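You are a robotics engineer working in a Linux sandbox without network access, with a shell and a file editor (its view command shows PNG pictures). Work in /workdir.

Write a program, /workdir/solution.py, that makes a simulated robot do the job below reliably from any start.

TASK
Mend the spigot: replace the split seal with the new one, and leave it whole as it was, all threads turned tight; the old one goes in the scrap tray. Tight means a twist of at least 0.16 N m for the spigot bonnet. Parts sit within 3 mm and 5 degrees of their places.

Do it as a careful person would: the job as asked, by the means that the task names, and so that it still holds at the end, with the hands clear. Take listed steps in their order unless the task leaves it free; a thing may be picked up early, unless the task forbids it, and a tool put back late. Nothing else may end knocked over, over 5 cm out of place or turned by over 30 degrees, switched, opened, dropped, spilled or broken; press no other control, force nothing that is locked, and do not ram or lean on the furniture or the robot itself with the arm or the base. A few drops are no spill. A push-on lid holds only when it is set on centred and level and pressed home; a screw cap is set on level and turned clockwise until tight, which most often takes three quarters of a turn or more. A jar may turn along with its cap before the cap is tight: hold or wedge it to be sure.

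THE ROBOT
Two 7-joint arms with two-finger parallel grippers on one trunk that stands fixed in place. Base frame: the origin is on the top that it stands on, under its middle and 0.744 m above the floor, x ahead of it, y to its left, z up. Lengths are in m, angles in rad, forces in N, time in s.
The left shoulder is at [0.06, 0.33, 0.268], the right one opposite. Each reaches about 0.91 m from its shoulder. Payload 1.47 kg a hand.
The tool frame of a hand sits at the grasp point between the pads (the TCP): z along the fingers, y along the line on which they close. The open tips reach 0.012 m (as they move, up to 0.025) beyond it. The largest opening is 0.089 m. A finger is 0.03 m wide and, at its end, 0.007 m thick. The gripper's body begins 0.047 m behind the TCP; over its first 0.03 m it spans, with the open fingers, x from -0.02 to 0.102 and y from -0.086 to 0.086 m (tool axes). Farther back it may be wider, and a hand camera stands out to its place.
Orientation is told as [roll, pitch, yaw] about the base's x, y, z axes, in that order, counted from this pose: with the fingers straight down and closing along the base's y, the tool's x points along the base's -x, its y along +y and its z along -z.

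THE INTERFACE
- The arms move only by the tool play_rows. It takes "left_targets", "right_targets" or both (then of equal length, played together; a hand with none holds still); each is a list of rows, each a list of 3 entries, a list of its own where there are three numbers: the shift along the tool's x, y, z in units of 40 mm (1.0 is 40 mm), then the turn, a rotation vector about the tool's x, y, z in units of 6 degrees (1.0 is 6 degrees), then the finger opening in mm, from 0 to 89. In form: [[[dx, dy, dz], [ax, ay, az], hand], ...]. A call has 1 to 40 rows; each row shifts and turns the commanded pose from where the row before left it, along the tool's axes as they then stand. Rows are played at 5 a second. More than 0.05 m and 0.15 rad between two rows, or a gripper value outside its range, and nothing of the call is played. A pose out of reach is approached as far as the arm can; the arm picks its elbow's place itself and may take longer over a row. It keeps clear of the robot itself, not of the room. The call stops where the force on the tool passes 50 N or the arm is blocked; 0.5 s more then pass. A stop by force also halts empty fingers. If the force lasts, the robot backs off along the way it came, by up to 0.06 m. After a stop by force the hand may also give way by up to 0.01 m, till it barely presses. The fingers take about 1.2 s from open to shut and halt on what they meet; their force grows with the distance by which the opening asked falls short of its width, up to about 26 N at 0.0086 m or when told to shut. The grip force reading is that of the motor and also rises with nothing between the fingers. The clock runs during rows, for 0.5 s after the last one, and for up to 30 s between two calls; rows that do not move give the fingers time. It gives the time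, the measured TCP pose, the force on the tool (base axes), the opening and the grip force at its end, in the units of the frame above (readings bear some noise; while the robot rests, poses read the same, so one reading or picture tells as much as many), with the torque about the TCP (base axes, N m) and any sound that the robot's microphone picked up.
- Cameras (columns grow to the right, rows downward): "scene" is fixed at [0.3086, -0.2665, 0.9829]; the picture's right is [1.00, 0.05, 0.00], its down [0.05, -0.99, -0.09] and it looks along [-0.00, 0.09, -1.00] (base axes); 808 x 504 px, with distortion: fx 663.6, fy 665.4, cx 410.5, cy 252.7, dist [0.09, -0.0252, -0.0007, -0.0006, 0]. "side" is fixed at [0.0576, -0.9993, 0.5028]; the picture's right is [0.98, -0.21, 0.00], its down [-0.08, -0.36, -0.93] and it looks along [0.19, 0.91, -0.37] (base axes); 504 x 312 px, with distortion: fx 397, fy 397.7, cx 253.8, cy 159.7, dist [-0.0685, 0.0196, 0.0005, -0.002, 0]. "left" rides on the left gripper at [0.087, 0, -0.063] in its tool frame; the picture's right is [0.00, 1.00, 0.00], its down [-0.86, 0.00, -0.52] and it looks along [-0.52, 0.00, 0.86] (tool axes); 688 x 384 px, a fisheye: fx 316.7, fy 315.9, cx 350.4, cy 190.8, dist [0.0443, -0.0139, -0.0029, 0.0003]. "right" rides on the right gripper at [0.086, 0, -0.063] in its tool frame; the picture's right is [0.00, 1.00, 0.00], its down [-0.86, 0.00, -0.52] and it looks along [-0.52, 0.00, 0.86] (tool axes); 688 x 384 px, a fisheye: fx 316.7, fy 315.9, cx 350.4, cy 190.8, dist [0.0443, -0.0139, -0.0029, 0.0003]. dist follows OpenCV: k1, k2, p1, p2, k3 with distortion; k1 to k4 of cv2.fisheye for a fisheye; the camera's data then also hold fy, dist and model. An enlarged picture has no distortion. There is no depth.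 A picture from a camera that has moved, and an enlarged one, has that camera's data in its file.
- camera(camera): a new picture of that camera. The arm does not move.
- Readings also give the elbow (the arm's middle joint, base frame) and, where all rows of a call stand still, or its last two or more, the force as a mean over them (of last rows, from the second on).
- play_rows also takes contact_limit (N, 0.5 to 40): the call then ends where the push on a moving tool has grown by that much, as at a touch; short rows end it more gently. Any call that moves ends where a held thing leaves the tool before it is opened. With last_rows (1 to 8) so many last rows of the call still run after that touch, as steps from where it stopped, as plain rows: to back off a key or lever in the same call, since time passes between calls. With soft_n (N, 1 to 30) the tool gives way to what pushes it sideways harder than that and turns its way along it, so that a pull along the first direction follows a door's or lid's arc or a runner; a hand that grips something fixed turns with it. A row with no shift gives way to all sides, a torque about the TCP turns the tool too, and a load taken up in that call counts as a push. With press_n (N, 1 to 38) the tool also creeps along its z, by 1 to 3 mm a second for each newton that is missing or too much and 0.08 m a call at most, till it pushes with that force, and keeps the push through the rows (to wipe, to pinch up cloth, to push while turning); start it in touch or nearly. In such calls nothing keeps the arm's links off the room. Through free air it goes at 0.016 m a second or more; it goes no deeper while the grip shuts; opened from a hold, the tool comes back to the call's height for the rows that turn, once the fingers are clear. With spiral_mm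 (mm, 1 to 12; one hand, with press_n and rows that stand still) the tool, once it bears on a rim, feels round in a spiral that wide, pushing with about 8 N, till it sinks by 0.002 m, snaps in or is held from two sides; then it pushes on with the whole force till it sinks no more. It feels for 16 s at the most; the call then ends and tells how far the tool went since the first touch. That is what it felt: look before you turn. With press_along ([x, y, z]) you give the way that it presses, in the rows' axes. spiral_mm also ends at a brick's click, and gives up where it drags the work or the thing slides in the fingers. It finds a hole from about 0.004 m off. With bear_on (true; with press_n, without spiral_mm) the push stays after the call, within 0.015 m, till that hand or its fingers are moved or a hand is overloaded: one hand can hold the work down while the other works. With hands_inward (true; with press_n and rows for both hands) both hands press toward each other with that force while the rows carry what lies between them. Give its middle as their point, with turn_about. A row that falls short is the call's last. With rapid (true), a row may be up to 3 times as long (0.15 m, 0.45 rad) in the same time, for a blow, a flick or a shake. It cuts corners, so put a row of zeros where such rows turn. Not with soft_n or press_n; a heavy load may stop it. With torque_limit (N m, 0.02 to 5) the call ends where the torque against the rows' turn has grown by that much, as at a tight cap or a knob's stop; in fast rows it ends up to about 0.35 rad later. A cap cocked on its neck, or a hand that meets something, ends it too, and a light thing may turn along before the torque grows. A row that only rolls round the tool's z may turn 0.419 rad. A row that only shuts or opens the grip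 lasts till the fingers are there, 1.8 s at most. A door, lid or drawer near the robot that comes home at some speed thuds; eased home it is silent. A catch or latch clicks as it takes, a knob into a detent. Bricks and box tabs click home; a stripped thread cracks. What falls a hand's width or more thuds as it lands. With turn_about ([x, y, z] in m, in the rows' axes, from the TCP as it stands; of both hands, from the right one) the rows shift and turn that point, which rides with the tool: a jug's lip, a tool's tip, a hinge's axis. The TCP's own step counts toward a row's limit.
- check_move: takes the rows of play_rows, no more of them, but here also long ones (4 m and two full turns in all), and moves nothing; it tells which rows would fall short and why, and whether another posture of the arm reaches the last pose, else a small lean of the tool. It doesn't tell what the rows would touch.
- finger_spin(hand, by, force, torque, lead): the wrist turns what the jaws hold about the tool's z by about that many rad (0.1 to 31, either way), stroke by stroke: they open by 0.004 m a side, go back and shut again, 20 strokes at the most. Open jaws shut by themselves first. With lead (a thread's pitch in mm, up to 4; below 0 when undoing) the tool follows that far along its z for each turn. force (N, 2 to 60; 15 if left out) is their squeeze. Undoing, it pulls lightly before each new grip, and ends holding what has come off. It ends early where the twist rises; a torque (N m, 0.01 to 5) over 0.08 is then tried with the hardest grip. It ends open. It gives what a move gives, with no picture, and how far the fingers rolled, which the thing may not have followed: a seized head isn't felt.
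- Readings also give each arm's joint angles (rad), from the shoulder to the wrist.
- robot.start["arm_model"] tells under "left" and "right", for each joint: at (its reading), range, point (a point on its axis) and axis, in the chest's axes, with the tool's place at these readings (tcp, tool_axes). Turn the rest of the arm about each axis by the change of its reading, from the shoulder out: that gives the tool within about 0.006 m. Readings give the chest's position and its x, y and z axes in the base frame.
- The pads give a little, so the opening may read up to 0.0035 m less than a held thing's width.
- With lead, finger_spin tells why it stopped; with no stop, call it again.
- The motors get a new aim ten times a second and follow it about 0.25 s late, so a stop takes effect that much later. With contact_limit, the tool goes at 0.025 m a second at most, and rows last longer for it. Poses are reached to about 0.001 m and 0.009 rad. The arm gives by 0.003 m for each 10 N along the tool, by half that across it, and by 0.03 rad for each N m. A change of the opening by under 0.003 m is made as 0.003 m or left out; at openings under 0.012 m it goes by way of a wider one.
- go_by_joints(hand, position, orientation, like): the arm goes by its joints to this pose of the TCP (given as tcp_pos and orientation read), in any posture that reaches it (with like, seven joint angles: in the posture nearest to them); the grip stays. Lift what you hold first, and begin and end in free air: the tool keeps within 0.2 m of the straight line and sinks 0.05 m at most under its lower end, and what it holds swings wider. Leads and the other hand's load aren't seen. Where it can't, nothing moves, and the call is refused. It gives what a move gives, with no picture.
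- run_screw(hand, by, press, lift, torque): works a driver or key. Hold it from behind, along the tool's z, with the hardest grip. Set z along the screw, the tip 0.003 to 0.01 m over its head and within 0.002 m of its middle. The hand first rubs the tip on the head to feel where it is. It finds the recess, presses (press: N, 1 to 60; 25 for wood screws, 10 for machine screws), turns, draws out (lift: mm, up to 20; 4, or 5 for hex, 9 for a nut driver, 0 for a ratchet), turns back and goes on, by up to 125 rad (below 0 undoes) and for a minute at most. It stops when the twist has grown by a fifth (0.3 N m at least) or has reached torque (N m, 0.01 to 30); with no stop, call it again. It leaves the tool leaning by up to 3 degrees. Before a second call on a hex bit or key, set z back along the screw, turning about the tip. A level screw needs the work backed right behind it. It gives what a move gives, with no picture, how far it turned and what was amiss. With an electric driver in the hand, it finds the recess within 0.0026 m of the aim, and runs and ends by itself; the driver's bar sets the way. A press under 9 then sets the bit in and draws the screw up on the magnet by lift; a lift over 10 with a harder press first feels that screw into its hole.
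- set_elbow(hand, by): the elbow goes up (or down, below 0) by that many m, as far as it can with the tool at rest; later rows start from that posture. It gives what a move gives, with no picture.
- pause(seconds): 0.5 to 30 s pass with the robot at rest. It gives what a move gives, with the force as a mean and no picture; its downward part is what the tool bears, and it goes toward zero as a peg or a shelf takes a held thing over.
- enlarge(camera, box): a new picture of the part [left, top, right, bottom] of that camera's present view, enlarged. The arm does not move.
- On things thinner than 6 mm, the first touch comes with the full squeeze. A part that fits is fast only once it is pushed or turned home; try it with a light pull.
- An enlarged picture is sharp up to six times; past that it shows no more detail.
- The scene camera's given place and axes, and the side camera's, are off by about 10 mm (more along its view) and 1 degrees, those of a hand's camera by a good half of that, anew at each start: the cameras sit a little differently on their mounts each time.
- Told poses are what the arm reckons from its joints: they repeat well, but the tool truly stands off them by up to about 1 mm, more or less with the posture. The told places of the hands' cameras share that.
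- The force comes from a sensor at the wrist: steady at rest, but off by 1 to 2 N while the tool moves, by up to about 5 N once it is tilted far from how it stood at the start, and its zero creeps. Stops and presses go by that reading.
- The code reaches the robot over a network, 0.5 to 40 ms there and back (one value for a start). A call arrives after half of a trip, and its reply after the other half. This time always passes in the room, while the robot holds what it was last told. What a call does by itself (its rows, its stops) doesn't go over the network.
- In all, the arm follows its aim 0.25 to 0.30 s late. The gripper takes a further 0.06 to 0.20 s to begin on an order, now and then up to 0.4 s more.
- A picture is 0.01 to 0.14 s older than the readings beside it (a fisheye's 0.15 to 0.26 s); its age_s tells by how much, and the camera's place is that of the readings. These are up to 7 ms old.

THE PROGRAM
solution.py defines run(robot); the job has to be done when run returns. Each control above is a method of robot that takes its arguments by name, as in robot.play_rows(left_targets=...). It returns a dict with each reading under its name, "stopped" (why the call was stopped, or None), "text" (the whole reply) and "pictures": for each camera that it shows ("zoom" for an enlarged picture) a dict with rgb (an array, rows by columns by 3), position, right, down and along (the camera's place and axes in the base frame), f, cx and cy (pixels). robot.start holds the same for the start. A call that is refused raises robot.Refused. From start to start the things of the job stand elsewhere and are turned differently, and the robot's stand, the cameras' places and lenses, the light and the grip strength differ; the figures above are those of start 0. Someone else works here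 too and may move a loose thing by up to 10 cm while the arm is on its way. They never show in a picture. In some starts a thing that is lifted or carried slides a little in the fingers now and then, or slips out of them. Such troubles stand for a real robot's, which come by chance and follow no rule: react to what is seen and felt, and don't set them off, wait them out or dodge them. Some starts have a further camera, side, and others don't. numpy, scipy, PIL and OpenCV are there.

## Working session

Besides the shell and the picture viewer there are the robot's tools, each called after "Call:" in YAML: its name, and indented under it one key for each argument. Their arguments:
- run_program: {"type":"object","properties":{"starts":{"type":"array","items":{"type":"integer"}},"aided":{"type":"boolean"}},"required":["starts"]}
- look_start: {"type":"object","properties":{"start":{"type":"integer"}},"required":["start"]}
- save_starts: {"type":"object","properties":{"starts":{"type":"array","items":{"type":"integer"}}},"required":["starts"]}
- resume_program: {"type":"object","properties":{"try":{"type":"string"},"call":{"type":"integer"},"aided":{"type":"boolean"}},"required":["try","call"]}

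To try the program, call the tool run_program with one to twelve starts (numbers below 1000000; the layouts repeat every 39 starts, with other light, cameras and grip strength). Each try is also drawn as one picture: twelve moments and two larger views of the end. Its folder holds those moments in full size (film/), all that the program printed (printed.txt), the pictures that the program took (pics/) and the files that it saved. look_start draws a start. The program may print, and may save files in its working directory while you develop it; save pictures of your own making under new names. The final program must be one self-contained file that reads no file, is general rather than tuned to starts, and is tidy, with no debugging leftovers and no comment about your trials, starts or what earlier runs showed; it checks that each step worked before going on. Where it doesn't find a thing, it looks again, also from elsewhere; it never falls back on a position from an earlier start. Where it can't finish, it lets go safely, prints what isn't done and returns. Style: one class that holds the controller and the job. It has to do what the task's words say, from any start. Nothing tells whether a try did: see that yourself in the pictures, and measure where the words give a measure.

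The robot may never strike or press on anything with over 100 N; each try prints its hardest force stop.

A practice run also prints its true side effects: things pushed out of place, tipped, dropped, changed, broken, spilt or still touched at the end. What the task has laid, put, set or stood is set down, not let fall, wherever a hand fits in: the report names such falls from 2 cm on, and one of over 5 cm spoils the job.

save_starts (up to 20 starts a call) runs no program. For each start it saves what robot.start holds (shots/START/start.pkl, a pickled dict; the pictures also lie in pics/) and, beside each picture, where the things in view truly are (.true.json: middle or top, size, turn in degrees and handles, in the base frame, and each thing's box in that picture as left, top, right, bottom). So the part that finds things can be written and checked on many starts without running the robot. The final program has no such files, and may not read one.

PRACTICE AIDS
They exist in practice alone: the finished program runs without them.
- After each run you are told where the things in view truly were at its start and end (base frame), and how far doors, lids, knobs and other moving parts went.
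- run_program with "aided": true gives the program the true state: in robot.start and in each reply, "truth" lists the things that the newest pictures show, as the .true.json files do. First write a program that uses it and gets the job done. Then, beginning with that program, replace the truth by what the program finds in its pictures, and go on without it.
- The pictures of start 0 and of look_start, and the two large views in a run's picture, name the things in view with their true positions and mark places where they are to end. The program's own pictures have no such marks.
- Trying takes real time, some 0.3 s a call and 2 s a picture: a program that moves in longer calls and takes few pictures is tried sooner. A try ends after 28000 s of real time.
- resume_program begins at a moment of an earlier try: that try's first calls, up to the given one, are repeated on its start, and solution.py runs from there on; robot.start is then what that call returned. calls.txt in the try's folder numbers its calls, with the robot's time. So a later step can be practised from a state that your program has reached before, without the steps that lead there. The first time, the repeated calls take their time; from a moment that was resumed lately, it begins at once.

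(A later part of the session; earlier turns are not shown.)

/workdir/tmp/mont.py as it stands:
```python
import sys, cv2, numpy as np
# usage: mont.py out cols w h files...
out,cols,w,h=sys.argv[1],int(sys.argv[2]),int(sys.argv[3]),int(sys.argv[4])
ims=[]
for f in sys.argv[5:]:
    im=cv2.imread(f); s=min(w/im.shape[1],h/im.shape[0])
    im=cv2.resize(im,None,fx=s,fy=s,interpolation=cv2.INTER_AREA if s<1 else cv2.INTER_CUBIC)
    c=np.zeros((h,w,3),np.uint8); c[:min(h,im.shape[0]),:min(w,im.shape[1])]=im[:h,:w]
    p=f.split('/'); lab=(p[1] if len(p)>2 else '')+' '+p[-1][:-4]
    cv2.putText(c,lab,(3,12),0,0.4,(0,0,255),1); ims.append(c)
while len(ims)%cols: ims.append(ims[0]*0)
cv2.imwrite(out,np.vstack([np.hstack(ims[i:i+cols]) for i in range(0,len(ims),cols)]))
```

```bash
cd /workdir && ls runs/016_start22 runs/016_start22/pics runs/016_start22/film && cut -c1-170 runs/016_start22/log.txt | sed -n 60,215p
```

```text
runs/016_start22:
calls.txt
dbg.pkl
film
film.png
log.txt
pics
printed.txt
solution.py

runs/016_start22/film:
00_0s.png
01_20s.png
02_40s.png
03_62s.png
04_81s.png
05_102s.png
06_126s.png
07_152s.png
08_179s.png
09_215s.png
10_252s.png
11_293s.png

runs/016_start22/pics:
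000_left.json
000_left.png
000_right.json
000_right.png
000_scene.json
000_scene.png
000_side.json
000_side.png
007_right.json
007_right.png
008_zoom.json
008_zoom.png
009_right.json
009_right.png
012_right.json
012_right.png
013_zoom.json
013_zoom.png
017_right.json
017_right.png
018_zoom.json
018_zoom.png
021_right.json
021_right.png
022_zoom.json
022_zoom.png
026_right.json
026_right.png
072_zoom.json
072_zoom.png
076_right.json
076_right.png
093_zoom.json
093_zoom.png
096_right.json
096_right.png
100_right.json
100_right.png
111_right.json
111_right.png
114_right.json
114_right.png
119_zoom.json
119_zoom.png
121_zoom.json
121_zoom.png
128_zoom.json
128_zoom.png
164_zoom.json
164_zoom.png
167_right.json
167_right.png
171_zoom.json
171_zoom.png
174_zoom.json
174_zoom.png
180_zoom.json
180_zoom.png
212_zoom.json
212_zoom.png
   #66 t=114.0 n=12  xy=[321.  -37.1] h=175.2 sw=2.35 ln=0.01 F=[0.1, -0.2, 0.2] Tz=0.0 gap=56.2 gf=0.1 
scrap_split_seal
   #67 t=115.8 n=3  xy=[321.  -37.1] h=175.1 sw=2.35 ln=0.01 F=[-0.2, 0.1, 0.2] Tz=0.01 gap=28.1 gf=0.1 
   #69 t=117.8 n=7  xy=[ 259.3 -170. ] h=140.7 sw=2.47 ln=0.00 F=[-0.1, 0.0, 0.2] Tz=0.01 gap=28.1 gf=0.0 
   #70 t=119.9 n=8 {'contact_limit': 6} xy=[ 259.3 -169.9] h=111.2 sw=2.47 ln=0.00 F=[-0.1, 0.1, 0.1] Tz=0.01 gap=28.1 gf=0.2 
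   #71 t=121.7 n=3  xy=[ 259.2 -170.3] h=111.0 sw=2.47 ln=0.00 F=[0.3, -1.6, 0.2] Tz=0.0 gap=11.7 gf=27.7 
   #72 t=126.3 n=20  xy=[ 259.7 -169.8] h=145.3 sw=2.47 ln=0.00 F=[-0.1, 0.2, -0.1] Tz=0.0 gap=11.7 gf=27.8 
   #74 t=127.7 n=4  xy=[ 259.4 -170.2] h=175.2 sw=2.47 ln=0.00 F=[-0.2, 0.0, 0.1] Tz=0.0 gap=11.7 gf=27.8 
   #75 hold split seal was [-0.5  0.  53. ]  now [-1.7 -0.1 53.8] tilt 1.5 0.527027027027027 
locate tray
   #77 t=129.8 n=7  xy=[177.7 -18.8] h=200.9 sw=2.09 ln=0.00 F=[-0.1, 0.4, -0.1] Tz=0.0 gap=11.7 gf=27.8 
   #78 sight tray r=0.3 [np.float64(0.42), np.float64(0.42), np.float64(0.39), np.float64(0.37)] [176.5 -10.7  -6.2] tilt 0  0.1s
   #80 t=136.1 n=28  xy=[178.1 -19.7] h=299.8 sw=-1.05 ln=0.00 F=[0.0, 0.1, 0.2] Tz=0.0 gap=11.7 gf=28.1 
   #81 sight tray r=0.3 [np.float64(0.63), np.float64(0.56), np.float64(0.44), np.float64(0.44)] [175.  -10.7  -6.2] tilt 0  0.1s
   #83 t=138.5 n=8  xy=[175.4 -10.1] h=97.0 sw=-1.03 ln=0.01 F=[-0.1, -0.1, 0.2] Tz=0.01 gap=11.7 gf=28.2 
set_down
   #84 t=140.7 n=8 {'contact_limit': 6} xy=[175.3 -10.1] h=68.5 sw=-1.03 ln=0.01 F=[0.1, 0.1, 0.1] Tz=0.0 gap=11.7 gf=27.9 
   #85 t=144.0 n=22 {'contact_limit': 3} xy=[175.4  -9.5] h=57.2 sw=-1.03 ln=0.01 F=[-0.4, 0.0, 0.8] Tz=0.0 gap=11.7 gf=28.1 stopped in row 14 (right hand): the force on 
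   #86 t=145.6 n=3  xy=[175.4  -9.5] h=57.1 sw=-1.03 ln=0.01 F=[0.0, -0.1, 0.2] Tz=0.01 gap=28.1 gf=0.0 
   #88 t=148.2 n=10  xy=[175.8 -10. ] h=174.5 sw=-1.03 ln=0.01 F=[0.0, 0.1, 0.2] Tz=-0.01 gap=28.1 gf=0.0 
locate split seal
   #90 t=149.4 n=3  xy=[176.2  -9.2] h=199.7 sw=-1.05 ln=0.01 F=[-0.1, 0.1, 0.4] Tz=0.0 gap=28.1 gf=0.2 
   #91 sight split seal r=0.3 [np.float64(0.9), np.float64(0.55), np.float64(0.16), np.float64(0.01)] [174.1  -8.9  -2.2] tilt 0  0.1s
seat_new_seal
locate new seal
   #93 t=151.2 n=5  xy=[202.7 -98.3] h=199.9 sw=-1.05 ln=0.01 F=[0.1, 0.0, 0.2] Tz=0.0 gap=28.1 gf=0.1 
   #94 sight new seal r=0.3 [np.float64(0.78), np.float64(0.4), np.float64(0.29), np.float64(0.1)] [202.7 -98.4  -6.2] tilt 0  0.1s
pick_up new seal
   #95 t=152.5 n=3  xy=[202.7 -98.2] h=199.9 sw=-1.05 ln=0.01 F=[0.1, 0.1, 0.3] Tz=0.0 gap=32.0 gf=0.0 
   #97 t=156.1 n=15  xy=[201.8 -98.6] h=87.9 sw=0.55 ln=0.01 F=[0.1, -0.2, 0.0] Tz=0.0 gap=32.0 gf=0.1 
   #98 sight new seal r=0.03 [np.float64(0.91), np.float64(0.15)] [202.7 -99.1  -6.2] tilt 0  0.0s
   #99 t=158.6 n=9 {'contact_limit': 6} xy=[201.8 -98.9] h=53.4 sw=0.55 ln=0.01 F=[-0.5, 0.2, 0.0] Tz=0.01 gap=32.0 gf=0.1 
   #100 sight new seal r=0.03 [np.float64(0.88), np.float64(0.87)] [203.  -99.2  -6.2] tilt 0  0.0s
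   #101 t=160.7 n=3  xy=[201.8 -98.9] h=53.4 sw=0.55 ln=0.01 F=[-0.3, -0.1, 0.3] Tz=0.0 gap=11.7 gf=27.4 
   #103 t=163.4 n=11  xy=[202.7 -99.1] h=175.1 sw=0.55 ln=0.01 F=[-0.2, -0.1, 0.2] Tz=0.0 gap=11.7 gf=27.8 
   #105 t=165.1 n=5  xy=[ 259.2 -170.3] h=171.4 sw=0.76 ln=0.01 F=[-0.2, 0.2, 0.0] Tz=0.01 gap=11.7 gf=27.9 
   #106 hold new seal was [ 0.   0.  53.4]  now [-0.1 -0.  52.3] tilt 0.6 0.527027027027027 
   #107 t=167.3 n=8 {'contact_limit': 6} xy=[ 259.4 -170.4] h=142.6 sw=0.76 ln=0.01 F=[0.0, 0.1, 0.1] Tz=0.01 gap=11.7 gf=28.4 
   #108 t=168.7 n=4  xy=[ 259.5 -170.2] h=139.3 sw=0.76 ln=0.01 F=[-0.1, -0.1, 0.2] Tz=0.0 gap=11.7 gf=27.7 
   #109 t=169.8 n=3  xy=[ 259.6 -170.6] h=137.6 sw=0.76 ln=0.01 F=[-0.1, 0.0, 0.1] Tz=0.0 gap=11.7 gf=27.9 
   #110 t=171.0 n=3  xy=[ 258.9 -170.6] h=135.3 sw=0.76 ln=0.01 F=[0.1, 0.1, 0.0] Tz=0.0 gap=11.7 gf=28.0 
   #111 t=172.2 n=3  xy=[ 258.8 -170.7] h=134.2 sw=0.76 ln=0.01 F=[-0.6, -0.5, 0.8] Tz=0.01 gap=11.7 gf=28.1 
   #112 t=173.3 n=3  xy=[ 259.5 -170.1] h=133.8 sw=0.76 ln=0.01 F=[-1.3, -1.3, 4.3] Tz=0.01 gap=11.7 gf=27.8 
   #113 t=174.5 n=3  xy=[ 259.8 -169.9] h=132.5 sw=0.76 ln=0.01 F=[-0.8, -2.2, 6.6] Tz=0.01 gap=11.7 gf=27.6 
   #114 t=175.7 n=3  xy=[ 260.1 -169.5] h=131.1 sw=0.76 ln=0.01 F=[-1.4, -2.8, 8.7] Tz=0.0 gap=11.7 gf=28.1 
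   #115 t=176.9 n=3  xy=[ 260.4 -169.7] h=130.3 sw=0.76 ln=0.01 F=[-1.7, -3.4, 9.8] Tz=0.01 gap=11.7 gf=27.6 
   #116 t=178.0 n=3  xy=[ 260.4 -169.5] h=128.5 sw=0.76 ln=0.01 F=[-1.0, -3.5, 11.6] Tz=0.0 gap=11.7 gf=28.0 
   #117 t=179.2 n=3  xy=[ 260.5 -169.6] h=126.4 sw=0.76 ln=0.01 F=[-2.3, -3.7, 11.6] Tz=0.01 gap=11.7 gf=28.1 
   #118 t=180.4 n=3  xy=[ 260.2 -169.8] h=124.6 sw=0.76 ln=0.01 F=[-1.0, -3.7, 11.8] Tz=0.01 gap=11.7 gf=28.1 
   #119 t=181.5 n=3  xy=[ 260.3 -169.7] h=122.2 sw=0.76 ln=0.01 F=[-1.8, -3.7, 11.7] Tz=0.01 gap=11.7 gf=27.9 
   #120 t=182.7 n=3  xy=[ 260.  -169.8] h=121.2 sw=0.76 ln=0.01 F=[-0.6, -3.6, 11.6] Tz=0.01 gap=11.7 gf=28.3 
   #121 t=183.9 n=3  xy=[ 260.1 -169.8] h=118.6 sw=0.76 ln=0.01 F=[-0.7, -3.6, 11.2] Tz=-0.01 gap=11.7 gf=27.9 
   #122 t=185.1 n=3  xy=[ 260.1 -169.9] h=116.6 sw=0.76 ln=0.01 F=[-1.0, -3.9, 11.6] Tz=-0.01 gap=11.7 gf=28.5 
   #123 t=186.2 n=3  xy=[ 260.3 -169.7] h=115.0 sw=0.76 ln=0.01 F=[-0.9, -4.2, 12.1] Tz=-0.01 gap=11.7 gf=28.4 
   #124 t=187.4 n=3  xy=[ 260.2 -169.9] h=113.3 sw=0.76 ln=0.01 F=[-0.8, -3.7, 11.7] Tz=0.0 gap=11.7 gf=27.6 
   #125 t=189.4 n=3  xy=[ 260.2 -169.9] h=113.3 sw=0.76 ln=0.01 F=[-0.1, 0.1, 0.1] Tz=0.01 gap=28.5 gf=0.1 
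   #126 t=190.8 n=4  xy=[ 259.  -170.2] h=132.6 sw=0.76 ln=0.01 F=[0.0, 0.2, 0.2] Tz=0.0 gap=28.5 gf=0.1 
   #127 t=192.5 n=3  xy=[ 259.  -170.2] h=132.5 sw=0.76 ln=0.01 F=[-0.1, 0.2, 0.2] Tz=0.0 gap=0.0 gf=20.7 
   #128 t=193.7 n=3  xy=[ 258.3 -170.8] h=132.5 sw=0.76 ln=0.01 F=[0.0, 0.0, 0.1] Tz=0.0 gap=0.0 gf=20.6 
   #129 t=195.6 n=23 {'contact_limit': 4} xy=[ 258.3 -170.9] h=127.8 sw=0.76 ln=0.01 F=[0.1, -0.1, 0.9] Tz=0.01 gap=0.0 gf=20.9 stopped in row 7 (right hand): the force o
   #130 t=196.8 n=3  xy=[ 258.4 -170.9] h=127.8 sw=0.76 ln=0.01 F=[-2.1, -1.5, 5.5] Tz=0.0 gap=0.0 gf=20.5 
   #131 t=197.9 n=3  xy=[ 258.7 -170.9] h=127.6 sw=0.76 ln=0.01 F=[-3.2, -3.7, 10.3] Tz=0.0 gap=0.0 gf=21.8 
   #132 t=199.1 n=3  xy=[ 259.  -170.7] h=127.3 sw=0.76 ln=0.01 F=[-4.5, -4.9, 14.3] Tz=0.0 gap=0.0 gf=21.8 
   #133 t=200.3 n=3  xy=[ 259.6 -170.1] h=126.5 sw=0.76 ln=0.01 F=[-4.4, -4.8, 16.1] Tz=0.01 gap=0.0 gf=22.1 
   #134 t=201.4 n=3  xy=[ 259.7 -170.1] h=125.5 sw=0.76 ln=0.01 F=[-5.9, -5.9, 18.9] Tz=0.0 gap=0.0 gf=22.2 
   #136 t=203.2 n=6  xy=[ 258.8 -170.8] h=174.9 sw=0.76 ln=0.01 F=[-0.2, 0.2, 0.1] Tz=0.0 gap=0.0 gf=20.8 
   #137 t=205.4 n=3  xy=[ 258.8 -170.8] h=174.8 sw=0.76 ln=0.01 F=[-0.2, 0.0, 0.1] Tz=0.0 gap=56.2 gf=0.0 
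screw_on_bonnet
locate bonnet
   #140 t=207.5 n=7  xy=[320.  -37.1] h=200.5 sw=0.70 ln=0.00 F=[0.0, 0.0, 0.3] Tz=0.0 gap=56.2 gf=0.0 
   #141 sight bonnet r=0.3 [np.float64(0.95), np.float64(0.94), np.float64(0.71), np.float64(0.63)] [319.  -36.2  -6.2] tilt 0  0.2s
pick_up bonnet
   #142 t=209.1 n=3  xy=[319.9 -37.3] h=200.4 sw=0.70 ln=0.01 F=[-0.1, 0.2, 0.3] Tz=0.0 gap=60.1 gf=0.1 
   #144 t=210.7 n=5  xy=[319.9 -36.4] h=106.2 sw=0.73 ln=0.00 F=[0.0, 0.3, 0.2] Tz=0.02 gap=60.1 gf=0.1 
   #145 sight bonnet r=0.03 [np.float64(0.87), np.float64(0.85), np.float64(0.82), np.float64(0.66)] [319.8 -36.8  -6.2] tilt 0  0.1s
   #146 t=215.0 n=18 {'contact_limit': 6} xy=[319.3 -35.9] h=27.2 sw=0.72 ln=0.00 F=[0.1, 0.0, 0.2] Tz=0.01 gap=60.1 gf=0.1 
   #147 sight bonnet r=0.03 [np.float64(0.65), np.float64(0.64), np.float64(0.59), np.float64(0.29), np.float64(0.22), np.float64(0.18), np.float64(0.18), np.float64(0.14
   #148 t=217.3 n=3  xy=[319.3 -35.9] h=27.4 sw=0.72 ln=0.00 F=[0.0, 0.0, 0.3] Tz=0.01 gap=40.2 gf=26.6 
   #150 t=220.3 n=12  xy=[319.2 -36. ] h=175.7 sw=0.72 ln=0.00 F=[-0.1, 0.3, -0.4] Tz=0.0 gap=40.2 gf=27.5 
   #152 t=224.3 n=17  xy=[ 257.5 -169.2] h=156.5 sw=2.61 ln=0.00 F=[0.0, 0.4, 0.0] Tz=0.01 gap=40.2 gf=27.2 
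   #153 hold bonnet was [-1.4  0.  27.4]  now [-3.9 -0.2 30.4] tilt 0.8 0.5857142857142857 
   #154 t=226.3 n=7 {'contact_limit': 6} xy=[ 257.5 -170.4] h=132.7 sw=2.61 ln=0.00 F=[-0.1, 0.1, -0.2] Tz=0.02 gap=40.2 gf=26.8 
   #155 t=232.5 n=35 {'contact_limit': 6} xy=[ 258.  -171.2] h=106.0 sw=2.61 ln=0.00 F=[0.1, 0.3, 0.3] Tz=-0.01 gap=40.2 gf=26.8 stopped in row 28 (right hand): the force
swivel_range
   -> [np.float64(-2.3390709789179303), np.float64(2.6109290210820673)]
   #158 t=233.7 n=3  xy=[ 258.  -171.1] h=106.0 sw=2.61 ln=0.00 F=[0.6, -4.1, 3.6] Tz=0.0 gap=40.2 gf=27.1 
   #159 t=237.6 n=17 {'torque_limit': 0.24} xy=[ 259.8 -172.3] h=104.6 sw=-2.32 ln=0.00 F=[-3.7, -4.8, 8.3] Tz=0.04 gap=40.2 gf=27.4 
   #160 t=239.6 n=3  xy=[ 259.8 -172.3] h=104.6 sw=-2.32 ln=0.00 F=[-0.2, 0.4, 0.2] Tz=0.0 gap=56.2 gf=0.0 
   #161 t=240.8 n=3  xy=[ 259.5 -169.3] h=103.6 sw=-2.33 ln=0.00 F=[0.0, 0.1, 0.2] Tz=0.01 gap=56.2 gf=0.0 
   #162 t=244.8 n=17  xy=[ 258.9 -169.5] h=103.0 sw=2.61 ln=0.00 F=[0.0, 0.0, 0.1] Tz=0.01 gap=56.2 gf=0.1 
   #163 t=246.5 n=3  xy=[ 259.2 -171.2] h=103.1 sw=2.61 ln=0.00 F=[0.3, -7.5, 2.8] Tz=-0.02 gap=38.6 gf=27.9 
   #164 t=250.5 n=17 {'torque_limit': 0.24} xy=[ 259.6 -171.1] h=101.9 sw=-2.34 ln=0.00 F=[2.6, -5.3, 1.5] Tz=0.03 gap=38.6 gf=27.9 
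   #165 t=252.5 n=3  xy=[ 259.6 -171.2] h=101.8 sw=-2.34 ln=0.00 F=[-0.1, 0.2, 0.1] Tz=0.01 gap=55.0 gf=0.1 
   #166 t=253.7 n=3  xy=[ 259.6 -171.2] h=101.8 sw=-2.34 ln=0.00 F=[-0.1, 0.2, 0.1] Tz=0.0 gap=55.0 gf=0.2 
   #167 t=257.6 n=17  xy=[ 259. -169.] h=101.2 sw=2.61 ln=0.00 F=[-0.2, 0.0, 0.4] Tz=0.0 gap=55.0 gf=0.0 
   #168 t=259.4 n=3  xy=[ 259.2 -170.9] h=101.6 sw=2.61 ln=0.01 F=[-0.2, -7.1, 3.2] Tz=-0.01 gap=40.2 gf=28.0 
   #169 t=263.4 n=17 {'torque_limit': 0.24} xy=[ 259.6 -171. ] h=100.4 sw=-2.34 ln=0.00 F=[3.4, -5.2, 2.1] Tz=-0.01 gap=40.2 gf=27.6 
   #170 t=265.6 n=3  xy=[ 259.6 -171.1] h=100.3 sw=-2.34 ln=0.00 F=[-0.1, 0.3, 0.3] Tz=0.0 gap=56.2 gf=0.0 
   #171 t=266.7 n=3  xy=[ 259.6 -171.1] h=100.3 sw=-2.34 ln=0.00 F=[0.0, -0.1, 0.2] Tz=0.0 gap=56.2 gf=0.0 
   #172 t=270.7 n=17  xy=[ 259.1 -169.6] h=99.9 sw=2.61 ln=0.00 F=[-0.2, 0.3, 0.1] Tz=0.01 gap=56.2 gf=0.0 
   #173 t=272.5 n=3  xy=[ 259.1 -171. ] h=99.7 sw=2.61 ln=0.00 F=[1.8, -7.2, 2.3] Tz=0.01 gap=38.6 gf=28.0 
   #174 t=281.1 n=40 {'torque_limit': 0.24} xy=[ 260.2 -170.3] h=99.4 sw=0.35 ln=0.00 F=[3.6, -2.5, 0.2] Tz=0.04 gap=38.6 gf=27.7 
   #175 t=288.3 n=40 {'torque_limit': 0.24} xy=[ 260.3 -170.9] h=98.7 sw=-1.29 ln=0.00 F=[0.0, -0.1, 0.2] Tz=-0.23 gap=38.6 gf=28.1 stopped in row 28 (right hand): the to
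   #176 t=289.5 n=3  xy=[ 260.3 -170.9] h=98.7 sw=-1.30 ln=0.00 F=[-0.3, -0.4, 0.2] Tz=0.3 gap=38.6 gf=28.2 
   #177 t=291.1 n=3  xy=[ 260.3 -170.9] h=98.7 sw=-1.31 ln=0.00 F=[-0.1, 0.3, 0.2] Tz=0.0 gap=55.0 gf=0.0 
   #179 t=293.4 n=9  xy=[ 260.9 -171.2] h=200.6 sw=-1.31 ln=0.00 F=[0.0, 0.2, -0.1] Tz=0.01 gap=55.0 gf=0.1 
```

View /workdir/start0/pics/000_scene.png

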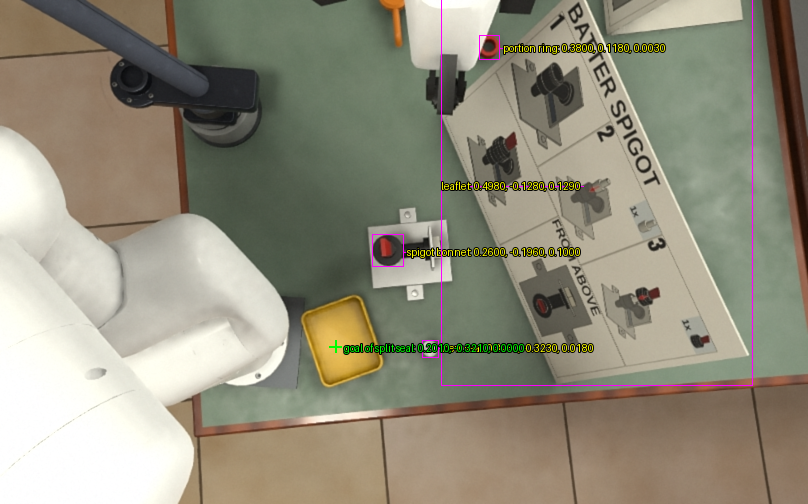

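```bash
cd /workdir && python tmp/mont.py tmp/m.png 4 400 400 runs/016_start22/pics/{072,093,121,128,164,174,180,212}_zoom.png && python -c "
from PIL import Image
print(Image.open('runs/016_start22/pics/128_zoom.png').size)"; grep -h -o "stopped in row.*" runs/01[345]*/log.txt runs/01[0-5]*/printed.txt 2>/dev/null | sed 's/row [0-9]*/row N/' | sort | uniq -c | sort -rn | head; grep -n -i "stopped" runs/016_start22/calls.txt | head -3; head -5 runs/016_start22/calls.txt | cut -c1-200
```

```text
(688, 688)
      1 stopped in row N (right hand): the held thing left the tool; the commanded pose is now the measured one stops so far: 3, the hardest at 65 N | stopped in row 3 (right hand): the held thing left the tool; the commanded pose is now the measured one
      1 stopped in row N (right hand): the held thing left the tool; the commanded pose is now the measured one stopped in row 5 (right hand): the held thing left the tool; the commanded pose is now the measured one
      1 stopped in row N (right hand): the force on the tool passed its limit at 67 N (the readings are from after the stop); the commanded pose is now the measured one stops so far: 4, the hardest at 67 N | stopped in row 2 (right hand): the force on the tool passed its limit at 67 N (the readings are from after the stop); the commanded pose is now the measured one
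      1 stopped in row N (right hand): the force on the tool passed its limit at 65 N (the readings are from after the stop); the commanded pose is now the measured one stops so far: 1, the hardest at 65 N | stopped in row 4 (right hand): the force on the tool passed its limit at 65 N (the readings are from after the stop); the commanded pose is now the measured one
      1 stopped in row N (right hand): the force on the tool passed its limit at 60 N (the readings are from after the stop); the commanded pose is now the measured one stops so far: 2, the hardest at 65 N | stopped in row 5 (right hand): the force on the tool passed its limit at 60 N (the readings are from after the stop); the commanded pose is now the measured one
      1 stopped in row N (right hand): the force on the tool passed its limit at 50 N (the readings are from after the stop); the commanded pose is now the measured one stops so far: 3, the hardest at 65 N | stopped in row 3 (right hand): the force on the tool passed its limit at 50 N (the readings are from after the stop); the commanded pose is now the measured one
      1 stopped in row N (right hand): the force on the tool changed by as much as was asked; the commanded pose now lies on the row's line, as far along as the tool got stops so far: 2, the hardest at 65 N | stopped in row 1 (right hand): the force on the tool changed by as much as was asked; the commanded pose now lies on the row's line, as far along as the tool got
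      1 stopped in row N (right hand): the force on the tool changed by as much as was asked; the commanded pose now lies on the row's line, as far along as the tool got stopped in row 7 (right hand): the force on the tool changed by as much as was asked; the commanded pose now lies on the row's line, as far along as the tool got
      1 stopped in row N (right hand): the force on the tool changed by as much as was asked; the commanded pose now lies on the row's line, as far along as the tool got stopped in row 4 (right hand): the force on the tool changed by as much as was asked; the commanded pose now lies on the row's line, as far along as the tool got
      1 stopped in row N (right hand): the force on the tool changed by as much as was asked; the commanded pose now lies on the row's line, as far along as the tool got stopped in row 23 (right hand): the force on the tool changed by as much as was asked; the commanded pose now lies on the row's line, as far along as the tool got
1 5.3 s go_by_joints
2 7.1 s play_rows
3 7.2 s check_move
4 11.3 s play_rows
5 11.3 s camera
```

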